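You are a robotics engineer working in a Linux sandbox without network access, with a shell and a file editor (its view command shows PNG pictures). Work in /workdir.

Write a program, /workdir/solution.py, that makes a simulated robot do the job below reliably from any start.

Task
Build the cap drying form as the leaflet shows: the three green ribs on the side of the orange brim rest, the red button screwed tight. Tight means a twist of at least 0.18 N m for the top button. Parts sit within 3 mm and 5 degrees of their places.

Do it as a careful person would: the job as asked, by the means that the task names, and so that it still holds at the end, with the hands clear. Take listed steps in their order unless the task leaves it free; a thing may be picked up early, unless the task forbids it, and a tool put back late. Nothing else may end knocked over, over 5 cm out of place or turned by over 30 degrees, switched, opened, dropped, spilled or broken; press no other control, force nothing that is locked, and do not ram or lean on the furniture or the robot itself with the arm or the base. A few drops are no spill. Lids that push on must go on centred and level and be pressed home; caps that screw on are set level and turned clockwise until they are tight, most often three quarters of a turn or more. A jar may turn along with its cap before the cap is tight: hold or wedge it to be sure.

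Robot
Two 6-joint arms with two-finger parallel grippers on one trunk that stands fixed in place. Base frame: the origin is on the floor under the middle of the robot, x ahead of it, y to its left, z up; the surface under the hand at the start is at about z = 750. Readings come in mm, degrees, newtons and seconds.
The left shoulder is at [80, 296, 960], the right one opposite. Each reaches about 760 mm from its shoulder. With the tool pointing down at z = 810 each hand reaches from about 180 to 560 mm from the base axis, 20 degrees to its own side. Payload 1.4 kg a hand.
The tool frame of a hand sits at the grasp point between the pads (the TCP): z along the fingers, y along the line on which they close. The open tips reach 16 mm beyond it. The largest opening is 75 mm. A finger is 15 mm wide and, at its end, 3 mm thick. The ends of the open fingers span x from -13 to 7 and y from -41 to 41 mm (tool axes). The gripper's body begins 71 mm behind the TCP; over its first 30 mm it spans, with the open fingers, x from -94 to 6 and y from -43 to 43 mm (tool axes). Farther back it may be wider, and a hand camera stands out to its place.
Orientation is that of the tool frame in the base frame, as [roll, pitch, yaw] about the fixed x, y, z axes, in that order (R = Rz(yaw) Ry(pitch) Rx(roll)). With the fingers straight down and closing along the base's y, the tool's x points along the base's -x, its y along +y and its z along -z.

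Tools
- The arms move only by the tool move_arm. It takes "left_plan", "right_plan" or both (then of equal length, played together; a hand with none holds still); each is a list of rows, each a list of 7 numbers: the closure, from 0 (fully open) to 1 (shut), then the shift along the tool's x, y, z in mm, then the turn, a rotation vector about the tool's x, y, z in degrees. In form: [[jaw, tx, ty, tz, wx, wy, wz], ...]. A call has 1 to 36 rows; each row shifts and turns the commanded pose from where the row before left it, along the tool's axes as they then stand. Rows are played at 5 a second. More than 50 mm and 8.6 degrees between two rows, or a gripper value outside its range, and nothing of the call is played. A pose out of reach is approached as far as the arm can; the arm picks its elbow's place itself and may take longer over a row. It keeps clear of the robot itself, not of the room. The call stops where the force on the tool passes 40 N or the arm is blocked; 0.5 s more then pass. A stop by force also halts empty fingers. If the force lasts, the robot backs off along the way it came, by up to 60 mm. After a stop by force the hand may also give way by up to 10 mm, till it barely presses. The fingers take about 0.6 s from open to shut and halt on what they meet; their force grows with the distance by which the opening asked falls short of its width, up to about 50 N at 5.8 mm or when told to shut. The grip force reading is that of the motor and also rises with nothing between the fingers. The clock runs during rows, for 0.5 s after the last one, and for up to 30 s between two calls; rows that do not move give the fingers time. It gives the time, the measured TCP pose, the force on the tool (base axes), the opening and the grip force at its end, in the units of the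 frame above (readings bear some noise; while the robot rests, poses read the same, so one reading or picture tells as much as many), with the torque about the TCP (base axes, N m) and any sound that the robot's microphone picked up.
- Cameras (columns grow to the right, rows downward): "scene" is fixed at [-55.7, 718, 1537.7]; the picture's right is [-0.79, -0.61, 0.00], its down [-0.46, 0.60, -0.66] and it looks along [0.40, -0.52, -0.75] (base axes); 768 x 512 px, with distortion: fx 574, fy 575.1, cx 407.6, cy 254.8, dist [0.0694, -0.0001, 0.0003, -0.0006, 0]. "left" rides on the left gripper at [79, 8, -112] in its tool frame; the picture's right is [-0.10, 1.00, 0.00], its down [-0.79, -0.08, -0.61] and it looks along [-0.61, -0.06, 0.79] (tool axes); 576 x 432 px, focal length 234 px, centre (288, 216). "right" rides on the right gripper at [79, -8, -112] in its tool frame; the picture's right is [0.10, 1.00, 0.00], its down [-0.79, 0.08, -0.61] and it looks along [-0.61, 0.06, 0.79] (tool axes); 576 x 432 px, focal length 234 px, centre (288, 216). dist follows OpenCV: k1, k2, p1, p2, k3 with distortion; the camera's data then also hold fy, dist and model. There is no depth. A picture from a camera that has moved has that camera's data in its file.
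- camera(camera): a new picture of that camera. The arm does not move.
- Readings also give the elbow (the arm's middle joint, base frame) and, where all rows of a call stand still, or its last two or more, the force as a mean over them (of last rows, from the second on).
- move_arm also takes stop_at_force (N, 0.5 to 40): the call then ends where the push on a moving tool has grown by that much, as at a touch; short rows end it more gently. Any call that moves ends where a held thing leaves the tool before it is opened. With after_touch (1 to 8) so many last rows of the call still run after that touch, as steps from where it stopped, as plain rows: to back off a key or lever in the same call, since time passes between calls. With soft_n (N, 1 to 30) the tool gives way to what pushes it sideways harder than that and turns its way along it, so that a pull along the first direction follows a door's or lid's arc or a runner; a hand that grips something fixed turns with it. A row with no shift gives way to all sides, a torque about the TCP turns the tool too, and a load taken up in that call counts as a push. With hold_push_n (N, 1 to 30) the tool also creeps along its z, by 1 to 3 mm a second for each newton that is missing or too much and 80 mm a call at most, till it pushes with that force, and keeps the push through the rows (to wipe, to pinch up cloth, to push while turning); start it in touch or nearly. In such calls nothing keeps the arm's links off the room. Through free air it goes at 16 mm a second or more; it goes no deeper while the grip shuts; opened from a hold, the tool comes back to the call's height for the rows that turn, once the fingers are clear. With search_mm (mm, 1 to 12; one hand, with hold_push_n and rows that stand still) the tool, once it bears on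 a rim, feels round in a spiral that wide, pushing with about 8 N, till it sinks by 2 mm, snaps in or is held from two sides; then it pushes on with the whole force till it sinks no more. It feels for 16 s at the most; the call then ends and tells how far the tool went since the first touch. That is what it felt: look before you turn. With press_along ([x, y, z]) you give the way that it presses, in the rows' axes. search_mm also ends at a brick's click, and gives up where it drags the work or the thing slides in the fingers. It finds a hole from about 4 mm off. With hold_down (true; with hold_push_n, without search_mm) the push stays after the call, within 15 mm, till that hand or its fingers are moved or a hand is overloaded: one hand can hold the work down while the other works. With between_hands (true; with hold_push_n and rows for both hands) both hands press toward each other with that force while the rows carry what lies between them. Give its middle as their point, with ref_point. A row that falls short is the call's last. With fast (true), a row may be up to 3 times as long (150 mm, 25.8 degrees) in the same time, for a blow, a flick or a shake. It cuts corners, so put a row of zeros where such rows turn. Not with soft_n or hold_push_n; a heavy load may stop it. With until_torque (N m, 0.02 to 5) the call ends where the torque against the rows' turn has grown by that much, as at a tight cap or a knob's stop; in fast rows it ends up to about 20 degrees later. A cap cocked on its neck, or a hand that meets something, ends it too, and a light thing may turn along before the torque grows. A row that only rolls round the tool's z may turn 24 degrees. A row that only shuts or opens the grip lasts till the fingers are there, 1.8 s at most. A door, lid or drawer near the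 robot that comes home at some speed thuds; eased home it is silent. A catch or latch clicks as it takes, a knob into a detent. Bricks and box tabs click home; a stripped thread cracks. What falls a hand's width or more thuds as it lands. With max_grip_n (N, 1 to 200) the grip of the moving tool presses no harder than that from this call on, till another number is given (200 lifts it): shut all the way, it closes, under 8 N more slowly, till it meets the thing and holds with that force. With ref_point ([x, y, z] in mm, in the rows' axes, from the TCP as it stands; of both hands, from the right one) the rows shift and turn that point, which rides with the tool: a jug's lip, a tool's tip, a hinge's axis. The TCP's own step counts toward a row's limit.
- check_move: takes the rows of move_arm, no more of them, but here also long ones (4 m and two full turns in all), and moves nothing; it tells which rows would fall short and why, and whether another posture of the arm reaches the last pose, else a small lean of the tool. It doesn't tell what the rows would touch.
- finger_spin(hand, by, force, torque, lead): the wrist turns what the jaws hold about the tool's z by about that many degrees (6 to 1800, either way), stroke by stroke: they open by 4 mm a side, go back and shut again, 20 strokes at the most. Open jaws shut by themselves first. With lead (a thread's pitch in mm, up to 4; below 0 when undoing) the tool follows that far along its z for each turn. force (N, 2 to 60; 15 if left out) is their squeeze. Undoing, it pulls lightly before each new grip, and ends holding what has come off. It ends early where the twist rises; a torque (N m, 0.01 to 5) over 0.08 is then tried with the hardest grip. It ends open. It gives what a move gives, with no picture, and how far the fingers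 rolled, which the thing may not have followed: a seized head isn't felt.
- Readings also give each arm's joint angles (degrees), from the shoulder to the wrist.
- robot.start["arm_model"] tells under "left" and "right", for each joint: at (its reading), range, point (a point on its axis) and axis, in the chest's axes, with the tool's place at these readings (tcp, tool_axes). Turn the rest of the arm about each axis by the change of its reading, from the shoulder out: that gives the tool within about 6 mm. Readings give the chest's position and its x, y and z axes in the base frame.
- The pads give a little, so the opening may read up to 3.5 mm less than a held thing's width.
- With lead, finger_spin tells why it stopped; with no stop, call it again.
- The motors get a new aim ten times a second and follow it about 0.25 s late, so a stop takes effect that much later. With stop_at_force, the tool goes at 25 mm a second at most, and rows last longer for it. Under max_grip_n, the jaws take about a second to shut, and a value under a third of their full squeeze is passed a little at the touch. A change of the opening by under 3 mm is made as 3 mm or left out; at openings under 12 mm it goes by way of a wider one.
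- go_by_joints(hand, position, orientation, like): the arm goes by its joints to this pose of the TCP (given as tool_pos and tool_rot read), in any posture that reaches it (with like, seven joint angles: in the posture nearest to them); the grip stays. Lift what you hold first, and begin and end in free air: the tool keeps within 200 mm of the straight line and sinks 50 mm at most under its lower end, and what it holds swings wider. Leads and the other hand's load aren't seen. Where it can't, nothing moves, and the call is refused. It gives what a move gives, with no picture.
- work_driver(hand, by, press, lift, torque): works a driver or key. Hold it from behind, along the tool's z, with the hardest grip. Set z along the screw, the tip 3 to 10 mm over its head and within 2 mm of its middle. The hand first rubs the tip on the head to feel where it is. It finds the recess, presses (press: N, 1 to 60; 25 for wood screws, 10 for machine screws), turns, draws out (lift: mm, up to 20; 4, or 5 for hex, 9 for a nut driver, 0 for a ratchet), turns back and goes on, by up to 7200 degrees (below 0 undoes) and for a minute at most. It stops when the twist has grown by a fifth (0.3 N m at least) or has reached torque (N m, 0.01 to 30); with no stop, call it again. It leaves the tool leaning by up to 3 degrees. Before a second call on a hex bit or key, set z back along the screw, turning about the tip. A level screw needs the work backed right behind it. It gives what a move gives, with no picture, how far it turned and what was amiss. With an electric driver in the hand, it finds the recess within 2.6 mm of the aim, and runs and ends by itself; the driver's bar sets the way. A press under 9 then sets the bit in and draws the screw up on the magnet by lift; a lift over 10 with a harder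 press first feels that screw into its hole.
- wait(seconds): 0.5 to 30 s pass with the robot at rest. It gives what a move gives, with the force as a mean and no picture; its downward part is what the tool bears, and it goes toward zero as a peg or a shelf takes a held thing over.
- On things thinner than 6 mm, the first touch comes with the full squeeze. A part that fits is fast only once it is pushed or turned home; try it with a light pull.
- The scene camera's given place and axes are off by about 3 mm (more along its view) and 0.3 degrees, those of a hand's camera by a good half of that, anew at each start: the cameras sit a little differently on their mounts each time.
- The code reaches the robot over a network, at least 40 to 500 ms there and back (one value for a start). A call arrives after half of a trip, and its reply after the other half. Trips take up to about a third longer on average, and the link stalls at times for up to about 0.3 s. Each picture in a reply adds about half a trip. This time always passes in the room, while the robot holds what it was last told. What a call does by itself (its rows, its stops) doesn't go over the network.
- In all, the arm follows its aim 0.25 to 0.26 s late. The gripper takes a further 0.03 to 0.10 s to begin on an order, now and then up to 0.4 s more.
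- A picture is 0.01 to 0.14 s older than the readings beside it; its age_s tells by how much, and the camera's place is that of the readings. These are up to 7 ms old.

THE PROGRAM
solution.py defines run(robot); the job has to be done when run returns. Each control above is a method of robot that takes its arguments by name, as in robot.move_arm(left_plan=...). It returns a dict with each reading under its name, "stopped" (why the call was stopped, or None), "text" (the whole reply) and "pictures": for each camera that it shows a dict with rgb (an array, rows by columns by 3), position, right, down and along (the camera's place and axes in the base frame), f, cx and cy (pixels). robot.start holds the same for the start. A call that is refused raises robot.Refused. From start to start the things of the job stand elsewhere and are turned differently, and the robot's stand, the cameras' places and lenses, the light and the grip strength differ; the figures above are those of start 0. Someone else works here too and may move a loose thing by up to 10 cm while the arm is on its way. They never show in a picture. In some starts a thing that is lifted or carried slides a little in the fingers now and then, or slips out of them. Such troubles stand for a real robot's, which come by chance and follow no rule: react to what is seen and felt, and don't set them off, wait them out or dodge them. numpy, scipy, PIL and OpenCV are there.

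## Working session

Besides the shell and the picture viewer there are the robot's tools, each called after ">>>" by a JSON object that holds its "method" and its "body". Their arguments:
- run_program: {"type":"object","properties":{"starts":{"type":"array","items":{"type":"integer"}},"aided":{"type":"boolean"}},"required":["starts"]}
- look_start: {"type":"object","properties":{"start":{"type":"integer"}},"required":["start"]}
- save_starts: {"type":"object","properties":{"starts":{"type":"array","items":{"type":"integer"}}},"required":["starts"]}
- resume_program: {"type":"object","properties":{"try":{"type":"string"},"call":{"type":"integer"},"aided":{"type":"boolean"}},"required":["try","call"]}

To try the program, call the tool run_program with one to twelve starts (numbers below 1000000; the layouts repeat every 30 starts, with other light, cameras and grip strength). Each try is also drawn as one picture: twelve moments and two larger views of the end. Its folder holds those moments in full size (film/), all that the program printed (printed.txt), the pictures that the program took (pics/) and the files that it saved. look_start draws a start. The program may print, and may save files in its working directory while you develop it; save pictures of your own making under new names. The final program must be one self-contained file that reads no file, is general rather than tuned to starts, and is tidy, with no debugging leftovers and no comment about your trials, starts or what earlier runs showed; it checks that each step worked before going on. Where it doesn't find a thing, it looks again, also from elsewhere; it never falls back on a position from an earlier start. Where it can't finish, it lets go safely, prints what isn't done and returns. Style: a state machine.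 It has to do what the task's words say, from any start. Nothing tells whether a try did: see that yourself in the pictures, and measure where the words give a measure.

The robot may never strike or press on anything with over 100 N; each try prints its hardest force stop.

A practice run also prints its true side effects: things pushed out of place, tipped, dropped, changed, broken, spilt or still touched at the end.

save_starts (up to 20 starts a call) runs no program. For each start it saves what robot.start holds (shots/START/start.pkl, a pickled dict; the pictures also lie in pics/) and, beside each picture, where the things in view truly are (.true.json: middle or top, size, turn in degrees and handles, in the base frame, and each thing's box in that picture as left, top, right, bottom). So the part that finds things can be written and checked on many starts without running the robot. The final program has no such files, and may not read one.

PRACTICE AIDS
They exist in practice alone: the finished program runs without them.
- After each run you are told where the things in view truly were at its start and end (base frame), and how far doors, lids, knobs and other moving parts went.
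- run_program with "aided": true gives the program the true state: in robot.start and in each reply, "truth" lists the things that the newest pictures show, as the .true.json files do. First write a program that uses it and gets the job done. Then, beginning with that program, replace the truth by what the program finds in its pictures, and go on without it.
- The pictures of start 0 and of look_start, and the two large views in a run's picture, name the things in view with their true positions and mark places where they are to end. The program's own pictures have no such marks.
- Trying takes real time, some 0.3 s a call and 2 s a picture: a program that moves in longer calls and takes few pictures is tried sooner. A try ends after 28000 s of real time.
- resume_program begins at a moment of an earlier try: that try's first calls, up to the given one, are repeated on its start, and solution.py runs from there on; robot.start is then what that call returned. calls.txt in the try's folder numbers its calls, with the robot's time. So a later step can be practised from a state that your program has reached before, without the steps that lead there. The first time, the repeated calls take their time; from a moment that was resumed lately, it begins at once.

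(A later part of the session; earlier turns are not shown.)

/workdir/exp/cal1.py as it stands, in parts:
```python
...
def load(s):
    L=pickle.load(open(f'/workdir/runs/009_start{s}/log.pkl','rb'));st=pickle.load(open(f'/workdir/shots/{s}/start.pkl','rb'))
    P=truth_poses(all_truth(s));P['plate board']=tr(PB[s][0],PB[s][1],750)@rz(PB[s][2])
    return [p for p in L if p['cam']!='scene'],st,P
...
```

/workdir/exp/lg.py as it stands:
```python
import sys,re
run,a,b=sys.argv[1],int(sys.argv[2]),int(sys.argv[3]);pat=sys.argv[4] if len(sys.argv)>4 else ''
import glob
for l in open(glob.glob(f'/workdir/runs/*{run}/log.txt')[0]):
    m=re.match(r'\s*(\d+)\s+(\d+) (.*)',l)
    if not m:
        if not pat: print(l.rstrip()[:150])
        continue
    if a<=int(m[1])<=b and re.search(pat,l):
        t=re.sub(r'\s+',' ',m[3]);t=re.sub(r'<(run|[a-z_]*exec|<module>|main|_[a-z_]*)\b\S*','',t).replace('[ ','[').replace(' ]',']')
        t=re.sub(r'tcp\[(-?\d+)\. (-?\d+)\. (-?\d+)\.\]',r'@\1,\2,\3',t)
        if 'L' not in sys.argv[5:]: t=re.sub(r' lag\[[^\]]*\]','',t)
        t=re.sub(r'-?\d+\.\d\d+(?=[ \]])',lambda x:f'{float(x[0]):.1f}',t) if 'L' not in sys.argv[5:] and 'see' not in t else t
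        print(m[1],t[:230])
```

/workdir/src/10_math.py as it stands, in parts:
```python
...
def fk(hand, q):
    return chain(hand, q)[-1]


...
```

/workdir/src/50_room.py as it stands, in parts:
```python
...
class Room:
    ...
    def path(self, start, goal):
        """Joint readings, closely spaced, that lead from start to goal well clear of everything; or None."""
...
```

>>> {"method": "run_program", "body": {"starts": [0,4,5,7,8,13], "aided": true}}

```text
start 0: the program ran to its end; ended at 3068 s after 1061 calls; force stops 0; side effects: crown button is still touched; picture: runs/016_start0/film.png
truly, at the start (base frame, mm): form foot middle [432.0, 265.0, 864.0], turned 105.0 degrees; long sleeve middle [529.0, 4.0, 783.0], turned -164.0 degrees; brim rest middle [319.0, 512.0, 775.0], turned 179.0 degrees; short collar middle [564.0, 65.0, 766.0], turned -89.0 degrees; band plate middle [488.0, 508.0, 776.0], turned -91.0 degrees; crown disc middle [476.0, 112.0, 763.0], turned -1.0 degrees; green rib middle [279.0, 85.0, 811.0], turned -89.0 degrees; green rib middle [324.0, 86.0, 811.0], turned -89.0 degrees; green rib middle [369.0, 86.0, 811.0], turned -89.0 degrees; yellow rib middle [414.0, 87.0, 811.0], turned -89.0 degrees; yellow rib middle [281.0, -15.0, 811.0], turned -89.0 degrees; yellow rib middle [326.0, -14.0, 811.0], turned -89.0 degrees; yellow rib middle [371.0, -14.0, 811.0], turned -89.0 degrees; yellow rib middle [416.0, -13.0, 811.0], turned -89.0 degrees; top button middle [471.0, -49.0, 767.0], turned 110.0 degrees; rib board middle [422.0, 36.0, 760.0], turned -89.0 degrees
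truly, at the end (base frame, mm): form foot middle [401.0, 252.0, 864.0], turned 81.0 degrees; brim rest middle [462.0, 244.0, 833.0], turned 81.0 degrees; band plate middle [401.0, 252.0, 872.0], turned -97.0 degrees; crown disc middle [401.0, 253.0, 964.0], turned -69.0 degrees; green rib middle [444.0, 285.0, 906.0], turned 38.0 degrees; green rib middle [454.0, 246.0, 906.0], turned -7.0 degrees; green rib middle [434.0, 211.0, 906.0], turned -52.0 degrees; yellow rib middle [370.0, 294.0, 906.0], turned 128.0 degrees; yellow rib middle [408.0, 305.0, 906.0], turned 83.0 degrees; yellow rib middle [395.0, 200.0, 906.0], turned -97.0 degrees; yellow rib middle [360.0, 220.0, 906.0], turned -142.0 degrees; yellow rib middle [349.0, 259.0, 906.0], turned 173.0 degrees; top button middle [401.0, 252.0, 978.0], turned 145.0 degrees; rib board middle [420.0, 36.0, 760.0], turned -89.0 degrees; plate board middle [419.0, 509.0, 754.0], turned -91.0 degrees; cap drying form leaflet middle [748.0, 306.0, 883.0], turned -85.0 degrees
409 verify: the yellow 1 is not fully down
424 verify: the yellow 1 is not fully down
441 verify: the yellow 1 is not fully down
456 verify: the yellow 1 is not fully down
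1061 screw: the button does not get tight
1061 recover: a pose is beyond the reach of the left arm
1061 recover: a pose is beyond the reach of the left arm
1061 recover: a pose is beyond the reach of the left arm
1061 recover: a pose is beyond the reach of the left arm
1061 recover: a pose is beyond the reach of the left arm
1061 recover: a pose is beyond the reach of the left arm
1061 recover: a pose is beyond the reach of the left arm
1061 recover: a pose is beyond the reach of the left arm
Stopped: a pose is beyond the reach of the left arm. Not done: button
end at call 1061 clock 3067.7 cpu 104

start 4: the program ran to its end; ended at 2365 s after 857 calls; force stops 0; side effects: none; picture: runs/016_start4/film.png
truly, at the start (base frame, mm): form foot middle [464.0, 122.0, 864.0], turned -133.0 degrees; long sleeve middle [612.0, -183.0, 783.0], turned 5.0 degrees; brim rest middle [365.0, 381.0, 775.0], turned 180.0 degrees; short collar middle [628.0, -113.0, 764.0], turned 62.0 degrees; band plate middle [534.0, 358.0, 776.0], turned -90.0 degrees; crown disc middle [544.0, -47.0, 763.0], turned 85.0 degrees; green rib middle [318.0, -69.0, 811.0], turned -90.0 degrees; green rib middle [363.0, -69.0, 811.0], turned -90.0 degrees; green rib middle [408.0, -69.0, 811.0], turned -90.0 degrees; yellow rib middle [453.0, -69.0, 811.0], turned -90.0 degrees; yellow rib middle [318.0, -169.0, 811.0], turned -90.0 degrees; yellow rib middle [363.0, -169.0, 811.0], turned -90.0 degrees; yellow rib middle [408.0, -169.0, 811.0], turned -90.0 degrees; yellow rib middle [453.0, -169.0, 811.0], turned -90.0 degrees; top button middle [517.0, -179.0, 767.0], turned 7.0 degrees; rib board middle [460.0, -120.0, 760.0], turned -90.0 degrees
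truly, at the end (base frame, mm): form foot middle [338.0, 131.0, 864.0], turned -145.0 degrees; brim rest middle [387.0, 168.0, 833.0], turned 127.0 degrees; band plate middle [339.0, 131.0, 872.0], turned -142.0 degrees; crown disc middle [339.0, 131.0, 964.0], turned 33.0 degrees; green rib middle [391.0, 124.0, 906.0], turned -8.0 degrees; green rib middle [381.0, 163.0, 906.0], turned 38.0 degrees; green rib middle [346.0, 183.0, 906.0], turned 83.0 degrees; yellow rib middle [298.0, 99.0, 907.0], turned -143.0 degrees; yellow rib middle [371.0, 89.0, 906.0], turned -52.0 degrees; yellow rib middle [287.0, 137.0, 906.0], turned 172.0 degrees; yellow rib middle [332.0, 79.0, 906.0], turned -97.0 degrees; yellow rib middle [307.0, 173.0, 906.0], turned 128.0 degrees; top button middle [338.0, 131.0, 978.0], turned -11.0 degrees; plate board middle [465.0, 358.0, 754.0], turned -90.0 degrees; cap brush middle [559.0, -328.0, 766.0], turned -62.0 degrees; lint roller roll middle [572.0, -507.0, 776.0], turned to 0.0 degrees (shut 0.0, open 360.0)
truly, parts that move: lint roller roll turns from 0 (shut) to 360 (open) degrees: 0 at the start, 0 to 0 on the way, 0 at the end
207 pick: the green 3 is not where it was
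321 insert: the green 2 does not go on
The form is built.
end at call 857 clock 2364.9 cpu 86

start 5: the program ran to its end; ended at 2803 s after 967 calls; force stops 0; side effects: crown button is still touched; picture: runs/016_start5/film.png
truly, at the start (base frame, mm): form foot middle [529.0, 275.0, 864.0], turned 116.0 degrees; long sleeve middle [527.0, 36.0, 783.0], turned -134.0 degrees; brim rest middle [335.0, 483.0, 775.0], turned 11.0 degrees; short collar middle [608.0, 93.0, 766.0], turned -68.0 degrees; band plate middle [505.0, 502.0, 776.0], turned -88.0 degrees; crown disc middle [540.0, 105.0, 763.0], turned 57.0 degrees; green rib middle [344.0, 105.0, 811.0], turned -93.0 degrees; green rib middle [389.0, 103.0, 811.0], turned -93.0 degrees; green rib middle [434.0, 100.0, 811.0], turned -93.0 degrees; yellow rib middle [479.0, 97.0, 811.0], turned -93.0 degrees; yellow rib middle [339.0, 5.0, 811.0], turned -93.0 degrees; yellow rib middle [383.0, 3.0, 811.0], turned -93.0 degrees; yellow rib middle [428.0, 0.0, 811.0], turned -93.0 degrees; yellow rib middle [473.0, -2.0, 811.0], turned -93.0 degrees; top button middle [577.0, -28.0, 767.0], turned 175.0 degrees; plate board middle [436.0, 500.0, 754.0], turned -88.0 degrees
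truly, at the end (base frame, mm): form foot middle [405.0, 281.0, 864.0], turned 87.0 degrees; long sleeve middle [405.0, 281.0, 791.0], turned -115.0 degrees; brim rest middle [344.0, 285.0, 833.0], turned -94.0 degrees; band plate middle [405.0, 281.0, 872.0], turned -93.0 degrees; crown disc middle [405.0, 281.0, 964.0], turned 51.0 degrees; green rib middle [369.0, 320.0, 906.0], turned 132.0 degrees; green rib middle [365.0, 246.0, 906.0], turned -138.0 degrees; green rib middle [352.0, 284.0, 906.0], turned 177.0 degrees; yellow rib middle [407.0, 334.0, 906.0], turned 87.0 degrees; yellow rib middle [444.0, 316.0, 907.0], turned 42.0 degrees; yellow rib middle [402.0, 229.0, 906.0], turned -93.0 degrees; yellow rib middle [439.0, 242.0, 907.0], turned -48.0 degrees; yellow rib middle [457.0, 278.0, 907.0], turned -3.0 degrees; top button middle [405.0, 281.0, 978.0], turned -161.0 degrees; plate board middle [436.0, 500.0, 754.0], turned -88.0 degrees; rib board middle [480.0, 46.0, 760.0], turned -93.0 degrees
967 screw: the button does not get tight
967 recover: a pose is beyond the reach of the left arm
967 recover: a pose is beyond the reach of the left arm
967 recover: a pose is beyond the reach of the left arm
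967 recover: a pose is beyond the reach of the left arm
967 recover: a pose is beyond the reach of the left arm
967 recover: a pose is beyond the reach of the left arm
967 recover: a pose is beyond the reach of the left arm
967 recover: a pose is beyond the reach of the left arm
Stopped: a pose is beyond the reach of the left arm. Not done: button
end at call 967 clock 2802.8 cpu 96

start 7: the program ran to its end; ended at 2551 s after 849 calls; force stops 0; side effects: none; picture: runs/016_start7/film.png
truly, at the start (base frame, mm): form foot middle [479.0, 74.0, 864.0], turned 160.0 degrees; long sleeve middle [520.0, -92.0, 783.0], turned -147.0 degrees; brim rest middle [379.0, 310.0, 775.0], turned -176.0 degrees; short collar middle [504.0, -245.0, 766.0], turned 89.0 degrees; band plate middle [548.0, 319.0, 776.0], turned -86.0 degrees; crown disc middle [527.0, -178.0, 763.0], turned 25.0 degrees; green rib middle [318.0, -119.0, 811.0], turned -90.0 degrees; green rib middle [363.0, -119.0, 811.0], turned -90.0 degrees; green rib middle [408.0, -119.0, 811.0], turned -90.0 degrees; yellow rib middle [453.0, -119.0, 811.0], turned -90.0 degrees; yellow rib middle [318.0, -219.0, 811.0], turned -90.0 degrees; yellow rib middle [363.0, -219.0, 811.0], turned -90.0 degrees; yellow rib middle [408.0, -219.0, 811.0], turned -90.0 degrees; yellow rib middle [453.0, -219.0, 811.0], turned -90.0 degrees; top button middle [617.0, -106.0, 767.0], turned -164.0 degrees; rib board middle [460.0, -170.0, 760.0], turned -90.0 degrees
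truly, at the end (base frame, mm): form foot middle [355.0, 59.0, 864.0], turned 143.0 degrees; long sleeve middle [356.0, 60.0, 791.0], turned -107.0 degrees; brim rest middle [392.0, 108.0, 833.0], turned 143.0 degrees; band plate middle [355.0, 59.0, 872.0], turned -127.0 degrees; crown disc middle [356.0, 59.0, 964.0], turned -104.0 degrees; green rib middle [408.0, 67.0, 906.0], turned 8.0 degrees; green rib middle [388.0, 101.0, 906.0], turned 53.0 degrees; green rib middle [348.0, 112.0, 906.0], turned 98.0 degrees; yellow rib middle [324.0, 17.0, 907.0], turned -127.0 degrees; yellow rib middle [304.0, 52.0, 906.0], turned -172.0 degrees; yellow rib middle [313.0, 91.0, 906.0], turned 143.0 degrees; yellow rib middle [398.0, 27.0, 906.0], turned -37.0 degrees; top button middle [355.0, 59.0, 979.0], turned -12.0 degrees; plate board middle [479.0, 315.0, 754.0], turned -86.0 degrees; cap brush middle [559.0, -378.0, 766.0], turned -62.0 degrees; rib board middle [459.0, -170.0, 760.0], turned -90.0 degrees
The form is built.
end at call 849 clock 2550.5 cpu 89

start 8: the program ran to its end; ended at 2690 s after 986 calls; force stops 0; side effects: crown button is still touched; picture: runs/016_start8/film.png
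truly, at the start (base frame, mm): form foot middle [430.0, 216.0, 864.0], turned 84.0 degrees; long sleeve middle [603.0, 62.0, 783.0], turned -90.0 degrees; brim rest middle [386.0, 494.0, 775.0], turned 2.0 degrees; short collar middle [578.0, -74.0, 766.0], turned 138.0 degrees; band plate middle [561.0, 451.0, 776.0], turned -89.0 degrees; crown disc middle [546.0, 31.0, 763.0], turned 4.0 degrees; green rib middle [318.0, 31.0, 811.0], turned -90.0 degrees; green rib middle [363.0, 31.0, 811.0], turned -90.0 degrees; green rib middle [408.0, 31.0, 811.0], turned -90.0 degrees; yellow rib middle [453.0, 31.0, 811.0], turned -90.0 degrees; yellow rib middle [318.0, -69.0, 811.0], turned -90.0 degrees; yellow rib middle [363.0, -69.0, 811.0], turned -90.0 degrees; yellow rib middle [408.0, -69.0, 811.0], turned -90.0 degrees; yellow rib middle [453.0, -69.0, 811.0], turned -90.0 degrees; top button middle [492.0, -84.0, 767.0], turned 60.0 degrees; lint roller middle [565.0, -458.0, 776.0], turned 82.0 degrees
truly, at the end (base frame, mm): form foot middle [395.0, 214.0, 864.0], turned 76.0 degrees; long sleeve middle [396.0, 214.0, 791.0], turned -96.0 degrees; brim rest middle [336.0, 228.0, 832.0], turned -104.0 degrees; band plate middle [395.0, 214.0, 872.0], turned -104.0 degrees; crown disc middle [396.0, 214.0, 964.0], turned -21.0 degrees; green rib middle [349.0, 187.0, 906.0], turned -149.0 degrees; green rib middle [343.0, 227.0, 906.0], turned 166.0 degrees; green rib middle [367.0, 259.0, 906.0], turned 121.0 degrees; yellow rib middle [407.0, 266.0, 906.0], turned 76.0 degrees; yellow rib middle [421.0, 170.0, 907.0], turned -59.0 degrees; yellow rib middle [445.0, 202.0, 907.0], turned -13.0 degrees; yellow rib middle [382.0, 163.0, 906.0], turned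 -104.0 degrees; top button middle [395.0, 214.0, 978.0], turned 68.0 degrees; rib board middle [458.0, -20.0, 760.0], turned -90.0 degrees; plate board middle [492.0, 450.0, 754.0], turned -89.0 degrees; lint roller middle [565.0, -458.0, 776.0], turned 82.0 degrees
truly, parts that move: lint roller roll turns from 0 (shut) to 360 (open) degrees: 0 at the start, 0 to 0 on the way, 0 at the end
986 screw: the button does not get tight
986 recover: a pose is beyond the reach of the left arm
986 recover: a pose is beyond the reach of the left arm
986 recover: a pose is beyond the reach of the left arm
986 recover: a pose is beyond the reach of the left arm
986 recover: a pose is beyond the reach of the left arm
986 recover: a pose is beyond the reach of the left arm
986 recover: a pose is beyond the reach of the left arm
986 recover: a pose is beyond the reach of the left arm
Stopped: a pose is beyond the reach of the left arm. Not done: button
end at call 986 clock 2690.2 cpu 91

start 13: the program ran to its end; ended at 1976 s after 750 calls; force stops 0; side effects: none; picture: runs/016_start13/film.png
truly, at the start (base frame, mm): form foot middle [531.0, 240.0, 864.0], turned -178.0 degrees; long sleeve middle [513.0, 68.0, 783.0], turned -116.0 degrees; brim rest middle [334.0, 514.0, 775.0], turned 179.0 degrees; short collar middle [601.0, 49.0, 766.0], turned -91.0 degrees; band plate middle [519.0, 515.0, 776.0], turned -83.0 degrees; crown disc middle [563.0, -4.0, 763.0], turned -91.0 degrees; green rib middle [317.0, 78.0, 811.0], turned -91.0 degrees; green rib middle [362.0, 77.0, 811.0], turned -91.0 degrees; green rib middle [407.0, 77.0, 811.0], turned -91.0 degrees; yellow rib middle [452.0, 76.0, 811.0], turned -91.0 degrees; yellow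 rib middle [316.0, -22.0, 811.0], turned -91.0 degrees; yellow rib middle [361.0, -23.0, 811.0], turned -91.0 degrees; yellow rib middle [406.0, -23.0, 811.0], turned -91.0 degrees; yellow rib middle [451.0, -24.0, 811.0], turned -91.0 degrees; top button middle [493.0, -8.0, 767.0], turned -107.0 degrees; lint roller middle [565.0, -408.0, 776.0], turned 82.0 degrees
truly, at the end (base frame, mm): form foot middle [387.0, 262.0, 864.0], turned 163.0 degrees; long sleeve middle [388.0, 261.0, 791.0], turned -34.0 degrees; brim rest middle [446.0, 245.0, 833.0], turned 74.0 degrees; band plate middle [387.0, 261.0, 872.0], turned -105.0 degrees; crown disc middle [387.0, 262.0, 964.0], turned 132.0 degrees; green rib middle [434.0, 288.0, 906.0], turned 30.0 degrees; green rib middle [439.0, 247.0, 906.0], turned -15.0 degrees; yellow rib middle [337.0, 275.0, 907.0], turned 165.0 degrees; yellow rib middle [401.0, 312.0, 906.0], turned 74.0 degrees; yellow rib middle [374.0, 210.0, 906.0], turned -105.0 degrees; yellow rib middle [342.0, 235.0, 906.0], turned -150.0 degrees; yellow rib middle [362.0, 307.0, 906.0], turned 120.0 degrees; top button middle [387.0, 262.0, 978.0], turned 37.0 degrees; plate board middle [434.0, 510.0, 754.0], turned -91.0 degrees; lint roller middle [565.0, -408.0, 776.0], turned 82.0 degrees; lint roller roll middle [572.0, -357.0, 776.0], turned to 0.0 degrees (shut 0.0, open 360.0)
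truly, parts that move: lint roller roll turns from 0 (shut) to 360 (open) degrees: 0 at the start, 0 to 0 on the way, 0 at the end
The form is built.
end at call 750 clock 1975.5 cpu 79
```

```bash
cd /workdir; for s in 4 7 13; do echo "== $s"; grep -E "TWIST|TRUTH|crack" runs/016_start$s/log.txt | cut -c1-220; done
```

```text
== 4
 816  2243 TRUTH [{'centre': [352.0, 120.0, 979.0], 'yaw': 141.0, 'tilt': 0, 'foot_top_z': [970.0, 988.0]}]
 818  2247 TWIST 0.1 stopped in row 3 (right hand): the torque grew by the amount asked; the commanded pose is now the measured one turned -0.3 M [ 0.54 -0.29 -0.01]
 820  2250 TRUTH [{'centre': [352.0, 120.0, 979.0], 'yaw': 140.0, 'tilt': 0, 'foot_top_z': [970.0, 988.0]}]
 822  2252 TWIST 0.18 stopped in row 3 (right hand): the torque grew by the amount asked; the commanded pose is now the measured one turned -0.2 M [ 0.23 -0.31  0.  ]
 824  2255 TRUTH [{'centre': [352.0, 120.0, 979.0], 'yaw': 140.0, 'tilt': 0, 'foot_top_z': [970.0, 988.0]}]
 826  2258 TWIST 0.25 stopped in row 3 (right hand): the torque grew by the amount asked; the commanded pose is now the measured one turned -0.3 M [0.23 0.16 0.03]
 828  2261 TRUTH [{'centre': [352.0, 120.0, 979.0], 'yaw': 139.0, 'tilt': 0, 'foot_top_z': [970.0, 988.0]}]
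 830  2275 TWIST 0.25 None turned -34.1 M [-0.38 -0.24 -0.  ]
 832  2278 TRUTH [{'centre': [352.0, 120.0, 979.0], 'yaw': 105.0, 'tilt': 0, 'foot_top_z': [970.0, 988.0]}]
 834  2288 TWIST 0.35 None turned -34.0 M [-0.81  0.23  0.08]
 836  2291 TRUTH [{'centre': [352.0, 120.0, 978.0], 'yaw': 71.0, 'tilt': 0, 'foot_top_z': [969.0, 987.0]}]
 838  2302 TWIST 0.5 stopped in row 29 (right hand): the torque grew by the amount asked; the commanded pose is now the measured one turned -25.9 M [-0.09 -0.1  -0.04]
 840  2305 TRUTH [{'centre': [352.0, 120.0, 978.0], 'yaw': 46.0, 'tilt': 0, 'foot_top_z': [969.0, 987.0]}]
 847  2333 TWIST 0.7 None turned -32.9 M [0.41 0.15 0.26]
 849  2336 TRUTH [{'centre': [352.0, 120.0, 978.0], 'yaw': 13.0, 'tilt': 0, 'foot_top_z': [969.0, 987.0]}]
 851  2348 TWIST 1.0 None turned -28.5 M [ 0.22 -0.07  1.12]
 853  2350 TRUTH [{'centre': [338.0, 131.0, 978.0], 'yaw': -11.0, 'tilt': 0, 'foot_top_z': [969.0, 987.0]}]
== 7
 809  2414 TRUTH [{'centre': [355.0, 59.0, 980.0], 'yaw': -139.0, 'tilt': 0, 'foot_top_z': [971.0, 989.0]}]
 811  2418 TWIST 0.1 stopped in row 3 (right hand): the torque grew by the amount asked; the commanded pose is now the measured one turned -0.2 M [-0.35  0.1  -0.01]
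 813  2421 TRUTH [{'centre': [355.0, 59.0, 980.0], 'yaw': -138.0, 'tilt': 0, 'foot_top_z': [971.0, 989.0]}]
 815  2433 TWIST 0.18 None turned -32.9 M [ 0.31 -0.51  0.03]
 817  2436 TRUTH [{'centre': [355.0, 59.0, 979.0], 'yaw': -171.0, 'tilt': 0, 'foot_top_z': [970.0, 988.0]}]
 819  2446 TWIST 0.25 None turned -33.4 M [-0.32  0.64  0.09]
 821  2450 TRUTH [{'centre': [355.0, 59.0, 979.0], 'yaw': 156.0, 'tilt': 0, 'foot_top_z': [970.0, 988.0]}]
 823  2464 TWIST 0.25 None turned -33.7 M [0.93 0.16 0.09]
 825  2467 TRUTH [{'centre': [355.0, 59.0, 979.0], 'yaw': 124.0, 'tilt': 0, 'foot_top_z': [970.0, 988.0]}]
 827  2477 TWIST 0.35 None turned -34.1 M [ 0.05 -0.11  0.01]
 829  2480 TRUTH [{'centre': [355.0, 59.0, 979.0], 'yaw': 90.0, 'tilt': 0, 'foot_top_z': [970.0, 988.0]}]
 836  2507 TWIST 0.5 None turned -34.1 M [-0.05  0.75  0.07]
 838  2510 TRUTH [{'centre': [355.0, 59.0, 979.0], 'yaw': 56.0, 'tilt': 0, 'foot_top_z': [970.0, 988.0]}]
 840  2520 TWIST 0.7 None turned -34.2 M [ 0.11 -0.34  0.06]
 842  2523 TRUTH [{'centre': [355.0, 59.0, 979.0], 'yaw': 22.0, 'tilt': 0, 'foot_top_z': [970.0, 988.0]}]
 844  2533 TWIST 1.0 None turned -33.8 M [0.07 0.16 0.09]
 846  2536 TRUTH [{'centre': [355.0, 59.0, 979.0], 'yaw': -12.0, 'tilt': 0, 'foot_top_z': [970.0, 988.0]}]
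== 13
 709  1836 TRUTH [{'centre': [392.0, 258.0, 979.0], 'yaw': -82.0, 'tilt': 0, 'foot_top_z': [970.0, 988.0]}]
 711  1850 TWIST 0.1 None turned -34.5 M [ 0.17  0.16 -0.01]
 713  1853 TRUTH [{'centre': [392.0, 258.0, 979.0], 'yaw': -116.0, 'tilt': 0, 'foot_top_z': [970.0, 988.0]}]
 715  1866 TWIST 0.18 None turned -34.8 M [0.38 0.34 0.09]
 717  1868 TRUTH [{'centre': [392.0, 258.0, 979.0], 'yaw': -151.0, 'tilt': 0, 'foot_top_z': [970.0, 988.0]}]
 719  1878 TWIST 0.25 None turned -34.1 M [0.07 0.17 0.07]
 721  1880 TRUTH [{'centre': [392.0, 258.0, 979.0], 'yaw': 175.0, 'tilt': 0, 'foot_top_z': [970.0, 988.0]}]
 723  1891 TWIST 0.25 None turned -34.7 M [ 0.09 -0.35  0.02]
 725  1894 TRUTH [{'centre': [392.0, 258.0, 979.0], 'yaw': 140.0, 'tilt': 0, 'foot_top_z': [970.0, 988.0]}]
 733  1922 TWIST 0.35 None turned -34.3 M [ 0.42 -0.21  0.06]
 735  1925 TRUTH [{'centre': [392.0, 258.0, 978.0], 'yaw': 106.0, 'tilt': 0, 'foot_top_z': [969.0, 987.0]}]
 737  1934 TWIST 0.5 None turned -34.1 M [ 0.53 -0.44  0.08]
 739  1936 TRUTH [{'centre': [392.0, 258.0, 978.0], 'yaw': 72.0, 'tilt': 0, 'foot_top_z': [969.0, 987.0]}]
 741  1945 TWIST 0.7 None turned -34.2 M [ 0.14 -0.08  0.07]
 743  1948 TRUTH [{'centre': [392.0, 258.0, 978.0], 'yaw': 76.0, 'tilt': 0, 'foot_top_z': [969.0, 987.0]}]
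 745  1962 TWIST 1.0 None turned -32.7 M [ 0.49 -0.05  0.48]
 747  1964 TRUTH [{'centre': [387.0, 262.0, 978.0], 'yaw': 37.0, 'tilt': 0, 'foot_top_z': [969.0, 987.0]}]
```

```bash
cd /workdir; cat > exp/tw.py <<'E'
import sys,pickle,glob,numpy as np
src=''.join(open(f).read() for f in sorted(glob.glob('/workdir/src/*.py'))); exec(src)
np.set_printoptions(precision=2,suppress=True,linewidth=200)
f=open(glob.glob(f'/workdir/runs/*{sys.argv[1]}/moves.pkl')[0],'rb');M=[]
try:
    while 1: M.append(pickle.load(f))
except EOFError: pass
for m in M:
    if (m['who'].startswith('twist') or m['who'].startswith('tighten')) and len(m['aims'])!=10 and len(m['aims'])>2:
        h=m['hand'];T0,T1,A=fk(h,m['q0']),fk(h,m['q']),fk(h,m['aims'][-1])
        v=Rotation.from_matrix(T1[:3,:3]@T0[:3,:3].T).as_rotvec(degrees=True);e=Rotation.from_matrix(A[:3,:3]@T1[:3,:3].T).as_rotvec(degrees=True)
        print(m['n'],m['who'][:7],len(m['aims']),f'turn {v[2]:.0f} z {T1[2,3]:.1f} M',np.array(m['M']),'F',np.array(m['F']).round(0),m['w'],(m['stop'] or '')[:60])
E
python3 exp/tw.py 016_start0; python3 exp/tw.py 016_start13
```

```text
662 twist<s 17 turn -80 z 995.1 M [-0.03  0.08  0.04] F [-2. -1. -1.] 27.1 
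672 twist<s 32 turn -155 z 991.4 M [-0.03 -0.02  0.02] F [-2. -0.  1.] 27.4 
682 twist<s 32 turn -155 z 992.6 M [0.   0.   0.08] F [-2. -1.  0.] 27.1 
692 twist<s 32 turn -155 z 990.9 M [ 0.03 -0.09  0.04] F [-2. -2. -0.] 27.1 
702 twist<s 32 turn -154 z 991.4 M [-0.02 -0.05  0.04] F [-2. -1.  0.] 27.4 
712 twist<s 32 turn -155 z 990.5 M [ 0.   -0.06  0.  ] F [-2. -1.  0.] 27.4 
722 twist<s 32 turn -155 z 990.2 M [ 0.   -0.02  0.06] F [-1.  0. -0.] 27.1 
732 twist<s 32 turn -154 z 989.7 M [-0.01 -0.04  0.04] F [-2. -2.  0.] 27.1 
742 twist<s 32 turn -155 z 990.7 M [ 0.    0.11 -0.02] F [-1. -1. -0.] 27.4 
752 twist<s 32 turn -155 z 989.2 M [-0.02 -0.08  0.04] F [-3. -1.  0.] 27.1 
762 twist<s 32 turn -155 z 988.6 M [0.03 0.   0.02] F [-3. -1.  0.] 27.1 
772 twist<s 32 turn -155 z 988.4 M [-0.09  0.13  0.03] F [-1. -0.  0.] 27.4 
782 twist<s 32 turn -155 z 986.6 M [-0.02 -0.12  0.06] F [-2. -1.  1.] 27.4 
792 twist<s 32 turn -155 z 986.8 M [-0.1  -0.06  0.02] F [-1. -1.  1.] 27.1 
802 twist<s 32 turn -154 z 986.8 M [-0.06  0.01  0.16] F [-0.  2.  1.] 27.1 
812 twist<s 32 turn -154 z 985.6 M [ 0.07 -0.06  0.24] F [-2. -1.  1.] 27.1 
822 twist<s 32 turn -154 z 986.8 M [-0.02  0.04 -0.01] F [-1. -3. -0.] 27.1 
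832 twist<s 32 turn -154 z 986.5 M [ 0.04 -0.01  0.1 ] F [-2. -2.  0.] 27.1 
842 twist<s 33 turn -160 z 986.2 M [-0.05  0.03  0.05] F [-2. -2.  1.] 27.1 
852 twist<s 32 turn -154 z 985.7 M [0.03 0.08 0.12] F [-3. -1.  0.] 27.1 
862 twist<s 33 turn -159 z 985.3 M [0.   0.06 0.19] F [-3. -2.  0.] 27.1 
872 twist<s 33 turn -159 z 986.0 M [-0.02 -0.08  0.08] F [-3. -1.  1.] 27.1 
882 twist<s 33 turn -159 z 985.1 M [-0.03  0.09  0.16] F [-1. -2. -0.] 27.1 
892 twist<s 33 turn -159 z 985.3 M [0.01 0.11 0.08] F [-1. -1.  0.] 27.1 
902 twist<s 32 turn -154 z 985.2 M [0.   0.01 0.2 ] F [-2. -2. -0.] 27.4 
912 twist<s 32 turn -154 z 986.0 M [-0.06  0.    0.11] F [-1.  0. -0.] 27.4 
922 twist<s 33 turn -159 z 985.3 M [-0.03  0.06  0.13] F [-2. -0.  0.] 27.4 
932 twist<s 33 turn -159 z 985.6 M [0.   0.14 0.14] F [-1. -1. -0.] 27.4 
942 twist<s 33 turn -159 z 985.1 M [-0.04  0.16  0.09] F [0. 0. 2.] 27.4 
952 twist<s 33 turn -159 z 985.4 M [-0.06  0.07  0.12] F [-0.  0. -1.] 27.4 
962 twist<s 32 turn -154 z 986.6 M [-0.02  0.06  0.21] F [ 0. -0.  0.] 27.4 
972 twist<s 32 turn -154 z 987.0 M [-0.02 -0.01  0.29] F [-2. -1.  0.] 27.4 
982 twist<s 33 turn -159 z 985.3 M [-0.03  0.03  0.19] F [-2. -2.  0.] 27.4 
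992 twist<s 33 turn -159 z 985.9 M [-0.07 -0.15  0.13] F [-2. -2. -0.] 27.4 
1002 twist<s 33 turn -159 z 985.9 M [-0.04  0.13  0.08] F [-2. -1.  0.] 27.4 
1012 twist<s 33 turn -159 z 985.7 M [ 0.04 -0.15  0.23] F [-3. -1. -1.] 27.7 
1022 twist<s 33 turn -159 z 985.2 M [-0.02  0.08  0.12] F [-1. -0. -0.] 27.4 
1032 twist<s 33 turn -159 z 985.8 M [-0.01 -0.05  0.25] F [-3. -1. -0.] 27.4 
1042 twist<s 33 turn -159 z 985.6 M [-0.08  0.09  0.13] F [-0. -0. -0.] 27.4 
1052 twist<s 32 turn -155 z 986.7 M [-0.06  0.02  0.08] F [-2. -1.  1.] 27.4 
597 twist<s 16 turn -75 z 992.2 M [0.04 0.   0.01] F [-3. -1.  1.] 27.3 
607 twist<s 31 turn -150 z 992.8 M [ 0.01  0.04 -0.02] F [-2. -0.  2.] 27.0 
617 twist<s 31 turn -139 z 985.7 M [ 0.06 -0.16 -0.05] F [-1.  2.  2.] 27.0 stopped in row 30 (left hand): the torque grew by the amount
627 twist<s 32 turn -155 z 989.3 M [-0.03  0.1   0.04] F [-2. -3.  0.] 27.0 
637 twist<s 31 turn -150 z 988.5 M [-0.06  0.12 -0.01] F [-2. -3. -0.] 27.0 
647 twist<s 31 turn -13 z 986.1 M [ 0.13  0.11 -0.02] F [0. 0. 0.] 27.3 stopped in row 5 (left hand): the torque grew by the amount 
656 twist<s 32 turn -155 z 987.5 M [ 0.01  0.11 -0.02] F [-0. -2.  0.] 27.3 
666 twist<s 32 turn -155 z 987.2 M [-0.05 -0.05  0.01] F [-1. -1. -0.] 27.0 
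676 twist<s 32 turn -155 z 985.3 M [-0.07  0.13  0.06] F [-1. -3.  0.] 27.3 
686 twist<s 32 turn -155 z 985.0 M [-0.05 -0.02  0.04] F [-2. -2. -1.] 27.3 
696 twist<s 32 turn -155 z 985.0 M [ 0.01 -0.02  0.03] F [0. 0. 1.] 27.0 
706 twist<s 32 turn -1 z 985.3 M [0.07 0.09 0.  ] F [-2.  1. -0.] 27.0 stopped in row 3 (left hand): the torque grew by the amount 
711 tighten 35 turn -34 z 982.1 M [-0.06  0.02 -0.01] F [ 1. -1.  1.] 26.7 
715 tighten 35 turn -35 z 980.5 M [0.12 0.01 0.09] F [ 1. -1.  0.] 26.7 
719 tighten 35 turn -34 z 980.6 M [-0.12  0.    0.07] F [ 1. -1.  1.] 26.7 
723 tighten 35 turn -35 z 983.2 M [-0.1  -0.07  0.02] F [-1. -1. -0.] 26.7 
733 tighten 35 turn -34 z 982.2 M [-0.03 -0.12  0.06] F [-0. -2.  1.] 27.0 
737 tighten 35 turn -34 z 980.5 M [ 0.06 -0.16  0.08] F [-1. -2.  2.] 27.0 
741 tighten 35 turn -34 z 981.4 M [-0.03 -0.03  0.07] F [-0. -1.  0.] 27.0 
745 tighten 35 turn -33 z 983.9 M [0.02 0.17 0.47] F [-1. -2. -0.] 26.7 
```

```bash
cd /workdir; python3 exp/lg.py 016_start13 735 750 '' L | cut -c1-200; python3 exp/lg.py 016_start0 780 812 'STATE|see'; python3 exp/tw.py 016_start5 | cut -c1-70 | tail -32;  python3 exp/tw.py 016_start8 | cut -c1-70 | tail -32
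```

```text
735 see l tru<tighten button:0.94/0.6/32 rel[-0.11 1. 0.34 0.18 -0.72 169.76] doubt 1.52
735 TRUTH [{'centre': [392.0, 258.0, 978.0], 'yaw': 106.0, 'tilt': 0, 'foot_top_z': [969.0, 987.0]}]
736 l jaws<tighten n2 @392,259,987 lag[0. 0.12 -0.13 0.15 0.03 0.1] F[-0.1 -0.8 -0.5] w27.0 rel[-0.11 1.01 0.34 0.18 -0.72 169.77] 
737 l tighten n35 @391,260,987 lag[-0.38 -0.36 0.39 -0.5 -0.99 -0.8] F[-1.2 -2. 2.5] w27.0 rel[-0.04 0.11 0.02 0.4 -0.19 135.65] 
737 TWIST 0.5 None turned -34.1 M [0.53 -0.44 0.08]
738 l tighten n10 @391,260,987 lag[-0.06 0.08 -0.06 0.01 -0.17 -0.08] F[-0.9 0.4 0.] w27.0 rel[-0.22 0.32 0.11 0.34 -0.26 135.76] 
739 see l tru<tighten button:0.91/0.4/32 rel[0.01 0.29 0.08 0.25 -0.24 135.77] doubt 1.50
739 TRUTH [{'centre': [392.0, 258.0, 978.0], 'yaw': 72.0, 'tilt': 0, 'foot_top_z': [969.0, 987.0]}]
740 l jaws<tighten n2 @391,260,987 lag[-0.06 0.08 -0.06 0.01 -0.17 -0.08] F[-0.1 -0.9 -0.5] w27.0 rel[0.01 0.29 0.08 0.25 -0.24 135.77] 
741 l tighten n35 @392,261,988 lag[-0.3 0.63 -0.88 1.46 -0.52 -1.13] F[-0.2 -0.7 0.2] w27.0 rel[0.65 -1.36 0.73 -0.93 0.01 101.57] 
741 TWIST 0.7 None turned -34.2 M [0.14 -0.08 0.07]
742 l tighten n10 @392,260,987 lag[-0.17 0.05 -0.11 0.14 -0.02 -0.09] F[1.2 -0.2 -0.6] w27.0 rel[0.18 -2.31 0.59 -1. 0.04 101.47] 
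743 see l tru<tighten button:0.96/0.4/32 rel[0.68 -2.96 -0.29 -0.93 0.09 101.47] doubt 2.05
743 TRUTH [{'centre': [392.0, 258.0, 978.0], 'yaw': 76.0, 'tilt': 0, 'foot_top_z': [969.0, 987.0]}]
744 l jaws<tighten n2 @392,260,987 lag[-0.17 0.05 -0.11 0.14 -0.02 -0.09] F[1.3 0.1 -0.2] w27.0 rel[0.68 -2.96 -0.29 -0.93 0.09 101.47] 
745 l tighten n35 @389,265,988 lag[-0.11 1.34 -1.25 1.17 -0.91 -3.14] F[-0.9 -2. -0.4] w26.7 rel[-3.37 1.79 -0.01 0.89 0.57 68.75] 
745 TWIST 1.0 None turned -32.7 M [0.49 -0.05 0.48]
746 l tighten n10 @389,264,988 lag[-0.08 0.07 -0.1 0.12 -0.01 -0.22] F[3.2 -0.1 -0.2] w26.7 rel[-3.76 1.39 -0.08 0.92 0.64 68.83] 
747 see l tru<tighten button:0.76/1.0/32 rel[-3.86 1.96 -0.05 1.27 0.48 68.84] doubt 1.73
747 TRUTH [{'centre': [387.0, 262.0, 978.0], 'yaw': 37.0, 'tilt': 0, 'foot_top_z': [969.0, 987.0]}]
748 l jaws<tighten n2 @389,264,988 lag[-0.06 0.07 -0.1 0.12 -0.02 -0.22] F[1.7 0. 0.1] w44.7 rel[-3.82 2.04 -0.05 1.27 0.48 68.85] 
749 l slide<withdraw n15 @374,294,1018 lag[-0.08 0.28 -0.47 0.35 -0.17 -0.08] F[-0.4 -0.5 -0.6] w44.7 rel[-3.82 2.04 -0.05 1.27 0.48 68.85] 
749 === STATE finish button left tilt48 lift0 slotNone cost7.2 cpu79
750 l travel<park n28 @247,435,1057 lag[-0.23 0.38 0.04 -0.19 -0.22 -0.4] F[-0.1 0.2 -0.3] w44.7 rel[-3.82 2.04 -0.05 1.27 0.48 68.85] 
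750 END
780 === STATE screw button left tilt48 lift0 slotNone cost7.8 cpu84
784 see l screw foot:- disc:0.82/1.1/48 button:0.85/0.9/31 rel[0.19 -0.41 0.7 1.07 -0.32 -135.1] doubt 1.09
784 === STATE regrip button left tilt48 lift0 slotNone cost7.8 cpu84
788 see l regrip foot:- disc:0.70/0.5/48 button:0.94/0.7/44 rel[0.63 0.19 1.06 1.01 -0.19 -135.01] doubt 0.75
790 === STATE screw button left tilt48 lift0 slotNone cost7.8 cpu85
794 see l screw foot:- disc:0.79/0.3/49 button:0.90/1.3/31 rel[0.86 0.27 0.52 -0.66 -0.69 69.86] doubt 1.12
794 === STATE regrip button left tilt48 lift0 slotNone cost7.8 cpu85
798 see l regrip foot:0.53/0.1/35 disc:0.67/0.6/50 button:0.94/0.6/42 rel[0.85 0.29 0.43 -0.49 -0.61 70.01] doubt 0.73
800 === STATE screw button left tilt48 lift0 slotNone cost7.8 cpu85
804 see l screw foot:- disc:0.81/0.5/47 button:0.87/2.0/30 rel[2.65 2.86 0.89 1.43 -0.18 -84.] doubt 1.15
804 === STATE regrip button left tilt48 lift0 slotNone cost7.8 cpu85
808 see l regrip foot:0.50/0.7/34 disc:0.66/0.4/48 button:0.94/1.5/42 rel[1.82 0.82 0.26 1.26 -0.13 -83.58] doubt 0.78
810 === STATE screw button left tilt48 lift0 slotNone cost7.8 cpu85
630 twist<s 32 turn -155 z 989.0 M [-0.04 -0.06  0.05] F [-2. -2. -0.]
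640 twist<s 32 turn -155 z 988.0 M [0.02 0.02 0.05] F [-1. -1. -0.] 27
650 twist<s 32 turn -154 z 988.5 M [0.01 0.09 0.06] F [-1. -2.  1.] 27
660 twist<s 32 turn -155 z 987.7 M [-0.01 -0.06  0.04] F [-1. -2.  0.]
670 twist<s 32 turn -155 z 986.3 M [-0.05 -0.05  0.01] F [-1. -3. -1.]
680 twist<s 32 turn -155 z 987.0 M [-0.04  0.13  0.01] F [-2. -1.  0.]
690 twist<s 33 turn -160 z 984.2 M [-0.04  0.1  -0.02] F [-1. -1.  0.]
700 twist<s 32 turn -155 z 986.6 M [-0.02  0.08  0.06] F [-1. -1.  0.]
710 twist<s 33 turn -160 z 984.3 M [-0.02  0.04  0.08] F [-2. -1.  0.]
720 twist<s 33 turn -159 z 984.3 M [-0.03 -0.06  0.09] F [-3. -1. -1.]
730 twist<s 32 turn -155 z 984.6 M [-0.05  0.04  0.01] F [ 2. -0.  1.]
740 twist<s 33 turn -160 z 984.7 M [-0.01  0.02  0.14] F [-3. -1.  1.]
750 twist<s 32 turn -154 z 984.5 M [0.   0.   0.11] F [-2. -2.  0.] 27
760 twist<s 32 turn -154 z 984.9 M [-0.03  0.02  0.06] F [-2. -0. -1.]
770 twist<s 32 turn -154 z 984.1 M [-0.05  0.01  0.04] F [-1. -1. -0.]
780 twist<s 32 turn -154 z 983.8 M [-0.02 -0.04  0.12] F [-2. -1.  0.]
790 twist<s 32 turn -154 z 983.7 M [-0.04  0.12  0.13] F [-0. -1.  0.]
809 twist<s 32 turn -155 z 984.5 M [ 0.02 -0.02  0.1 ] F [-2. -0. -0.]
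819 twist<s 32 turn -155 z 983.7 M [-0.05  0.06  0.13] F [-2. -1. -1.]
829 twist<s 32 turn -154 z 983.6 M [-0.06  0.1   0.07] F [-2.  1. -1.]
839 twist<s 32 turn -154 z 984.8 M [-0.03  0.04  0.08] F [-1. -0. -0.]
849 twist<s 32 turn -155 z 984.4 M [-0.06  0.03  0.16] F [-2. -0.  1.]
859 twist<s 32 turn -154 z 985.0 M [-0.06  0.04  0.09] F [-1. -0. -0.]
869 twist<s 33 turn -159 z 983.7 M [-0.04  0.    0.11] F [ 0. -2. -0.]
879 twist<s 33 turn -160 z 983.7 M [-0.06 -0.04  0.09] F [-2. -2.  0.]
889 twist<s 33 turn -160 z 983.2 M [-0.01 -0.06  0.23] F [-3. -2. -1.]
899 twist<s 33 turn -160 z 983.0 M [ 0.02 -0.08  0.16] F [-3. -2.  0.]
918 twist<s 33 turn -160 z 983.5 M [-0.02  0.03  0.11] F [-2. -2.  0.]
928 twist<s 33 turn -159 z 983.3 M [-0.07  0.02  0.04] F [-2. -3.  0.]
938 twist<s 32 turn -155 z 984.3 M [-0.03  0.06  0.04] F [-3. -2. -0.]
948 twist<s 32 turn -154 z 983.2 M [-0.02  0.04  0.04] F [-2.  1.  0.]
958 twist<s 32 turn -154 z 984.7 M [0.01 0.07 0.18] F [-2. -2. -0.] 27
667 twist<s 31 turn -150 z 987.5 M [0.06 0.05 0.02] F [-2. -1.  1.] 26
677 twist<s 32 turn -155 z 987.1 M [ 0.03 -0.04  0.06] F [-2. -0. -0.]
687 twist<s 32 turn -155 z 985.2 M [0.   0.05 0.06] F [-3. -1. -0.] 27
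697 twist<s 32 turn -155 z 985.4 M [ 0.05 -0.04  0.05] F [-4.  0.  0.]
707 twist<s 32 turn -155 z 983.6 M [-0.04 -0.01  0.03] F [-3. -1.  0.]
717 twist<s 33 turn -160 z 984.9 M [-0.04 -0.06  0.04] F [-3.  1. -1.]
727 twist<s 32 turn -154 z 983.7 M [-0.05  0.02  0.07] F [-2.  0. -0.]
737 twist<s 32 turn -154 z 982.2 M [ 0.01 -0.12  0.12] F [-3. -1. -0.]
747 twist<s 32 turn -154 z 982.5 M [-0.06  0.01  0.1 ] F [-1. -0.  0.]
757 twist<s 32 turn -154 z 982.1 M [-0.05 -0.15  0.05] F [-2. -1. -1.]
767 twist<s 32 turn -154 z 982.8 M [-0.02 -0.06  0.18] F [-2. -2. -0.]
777 twist<s 32 turn -154 z 983.3 M [0.02 0.03 0.09] F [-3. -0. -1.] 27
787 twist<s 33 turn -159 z 982.2 M [0.   0.08 0.1 ] F [-2. -1.  0.] 27
797 twist<s 33 turn -160 z 983.3 M [0.02 0.05 0.12] F [-3. -0.  0.] 27
807 twist<s 33 turn -159 z 983.1 M [-0.02  0.17  0.05] F [0. 1. 0.] 27
817 twist<s 33 turn -159 z 983.3 M [-0.02 -0.05  0.12] F [-3. -0. -1.]
827 twist<s 32 turn -154 z 982.7 M [ 0.03 -0.05  0.16] F [-2. -1. -0.]
837 twist<s 32 turn -154 z 984.0 M [-0.07 -0.05  0.14] F [-1. -1.  0.]
847 twist<s 32 turn -154 z 982.9 M [-0.05 -0.03  0.14] F [-3. -0. -0.]
857 twist<s 32 turn -154 z 982.5 M [-0.03 -0.07  0.22] F [-3. -1. -0.]
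867 twist<s 32 turn -154 z 982.7 M [-0.03  0.05  0.06] F [1. 1. 1.] 27
877 twist<s 32 turn -154 z 983.4 M [ 0.01 -0.06  0.21] F [-2. -1. -0.]
887 twist<s 33 turn -159 z 983.2 M [-0.04  0.08  0.12] F [-1.  0.  0.]
897 twist<s 32 turn -154 z 982.8 M [ 0.   -0.02  0.12] F [-2. -1. -0.]
907 twist<s 32 turn -154 z 983.3 M [0.   0.05 0.11] F [-2. -1.  0.] 27
917 twist<s 32 turn -154 z 982.8 M [-0.04 -0.04  0.18] F [-2. -1.  0.]
927 twist<s 32 turn -154 z 983.1 M [-0.01  0.04  0.2 ] F [-1. -0.  0.]
937 twist<s 32 turn -154 z 983.4 M [-0.01  0.04  0.09] F [-2.  1. -0.]
947 twist<s 33 turn -159 z 983.2 M [-0.04  0.14  0.12] F [-0.  0.  0.]
957 twist<s 33 turn -159 z 983.5 M [0.01 0.01 0.12] F [-2. -0. -0.] 27
967 twist<s 32 turn -154 z 982.8 M [0.   0.21 0.06] F [-1.  0.  0.] 27
977 twist<s 32 turn -154 z 983.2 M [0.02 0.04 0.08] F [-2. -2. -0.] 27
```

```bash
cd /workdir; cat > exp/tt.py <<'E'
import sys,pickle,glob,os
for f in sorted(glob.glob(glob.glob(f'/workdir/runs/*{sys.argv[1]}')[0]+'/w/*.pkl')):
    n=int(os.path.basename(f)[:4])
    if int(sys.argv[2])<=n<=int(sys.argv[3]):
        T=pickle.load(open(f,'rb'))['truth'] or []
        print(n,' '.join(f"{t['name'].split()[-1]}:{[round(c) for c in t['centre']]}y{t['yaw']:.0f}".replace(' ','') for t in T if t['name'] in sys.argv[4].split(',')))
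E
python3 exp/tt.py 016_start13 700 750 'form foot,top button,band plate,crown disc';python3 exp/tt.py 016_start4 815 860 'form foot,top button,band plate,crown disc'; python3 exp/tt.py 016_start0 760 900 'top button,crown disc,band plate' | awk 'NR%2'
```

```text
702 foot:[392,258,864]y173 plate:[392,258,872]y-97 disc:[392,258,964]y138 button:[392,258,979]y-81
708 foot:[392,258,864]y173 plate:[392,258,872]y-97 disc:[392,258,964]y138 button:[392,258,979]y-82
709 foot:[392,258,864]y173 plate:[392,258,872]y-97 disc:[392,258,964]y138 button:[392,258,979]y-82
713 foot:[392,258,864]y173 plate:[392,258,872]y-97 disc:[393,258,964]y138 button:[392,258,979]y-116
717 foot:[392,258,864]y173 plate:[392,258,872]y-97 disc:[393,258,964]y138 button:[392,258,979]y-151
721 foot:[392,258,864]y173 plate:[392,258,872]y-97 disc:[392,258,964]y138 button:[392,258,979]y175
725 foot:[392,258,864]y173 plate:[392,258,872]y-97 disc:[392,258,964]y138 button:[392,258,979]y140
729 foot:[392,258,864]y173 plate:[392,258,872]y-97 disc:[393,258,964]y139 button:[392,258,979]y140
735 foot:[392,258,864]y173 plate:[392,258,872]y-97 disc:[392,258,964]y138 button:[392,258,978]y106
739 foot:[392,258,864]y173 plate:[392,258,872]y-97 disc:[392,258,964]y138 button:[392,258,978]y72
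743 foot:[392,258,864]y172 plate:[392,258,872]y-97 disc:[392,258,964]y136 button:[392,258,978]y76
747 foot:[387,262,864]y163 plate:[387,261,872]y-105 disc:[387,262,964]y132 button:[387,262,978]y37
815 foot:[352,120,864]y-121 plate:[352,120,872]y-121 disc:[351,121,964]y136 button:[352,120,979]y141
816 foot:[352,120,864]y-121 plate:[352,120,872]y-121 disc:[351,121,964]y136 button:[352,120,979]y141
820 foot:[352,120,864]y-121 plate:[352,120,872]y-121 disc:[351,121,964]y135 button:[352,120,979]y140
824 foot:[352,120,864]y-121 plate:[352,120,872]y-121 disc:[351,121,964]y135 button:[352,120,979]y140
828 foot:[352,120,864]y-121 plate:[352,120,872]y-121 disc:[351,121,964]y135 button:[352,120,979]y139
832 foot:[352,120,864]y-121 plate:[352,120,872]y-121 disc:[351,121,964]y100 button:[352,120,979]y105
836 foot:[352,120,864]y-121 plate:[352,121,872]y-121 disc:[352,121,964]y67 button:[352,120,978]y71
840 foot:[352,120,864]y-121 plate:[352,120,872]y-121 disc:[352,121,964]y57 button:[352,120,978]y46
843 foot:[352,120,864]y-121 plate:[352,120,872]y-121 disc:[352,121,964]y57 button:[352,120,978]y46
849 foot:[352,120,864]y-121 plate:[352,121,872]y-121 disc:[352,121,964]y56 button:[352,120,978]y13
853 foot:[338,131,864]y-145 plate:[339,131,872]y-142 disc:[339,131,964]y33 button:[338,131,978]y-11
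764 plate:[401,253,872]y-97 disc:[401,253,964]y-68 button:[401,252,980]y-19
774 plate:[401,253,872]y-97 disc:[401,253,964]y-68 button:[401,252,980]y-172
784 plate:[401,253,872]y-97 disc:[401,253,964]y-68 button:[401,252,979]y32
794 plate:[401,253,872]y-97 disc:[401,253,964]y-68 button:[401,252,979]y-123
804 plate:[401,253,872]y-97 disc:[401,253,964]y-68 button:[401,252,978]y163
814 plate:[401,253,872]y-97 disc:[401,253,964]y-68 button:[401,252,978]y162
824 plate:[401,253,872]y-97 disc:[401,253,964]y-68 button:[401,252,978]y162
834 plate:[401,253,872]y-97 disc:[401,253,964]y-68 button:[401,252,978]y162
844 plate:[401,253,872]y-97 disc:[401,253,964]y-69 button:[401,252,978]y162
854 plate:[401,253,872]y-97 disc:[401,253,964]y-69 button:[401,252,978]y161
864 plate:[401,253,872]y-97 disc:[401,253,964]y-69 button:[401,252,978]y161
874 plate:[401,252,872]y-97 disc:[401,253,964]y-69 button:[401,252,978]y161
884 plate:[401,252,872]y-97 disc:[401,253,964]y-69 button:[401,252,978]y161
894 plate:[401,252,872]y-97 disc:[401,253,964]y-69 button:[401,252,978]y161
```

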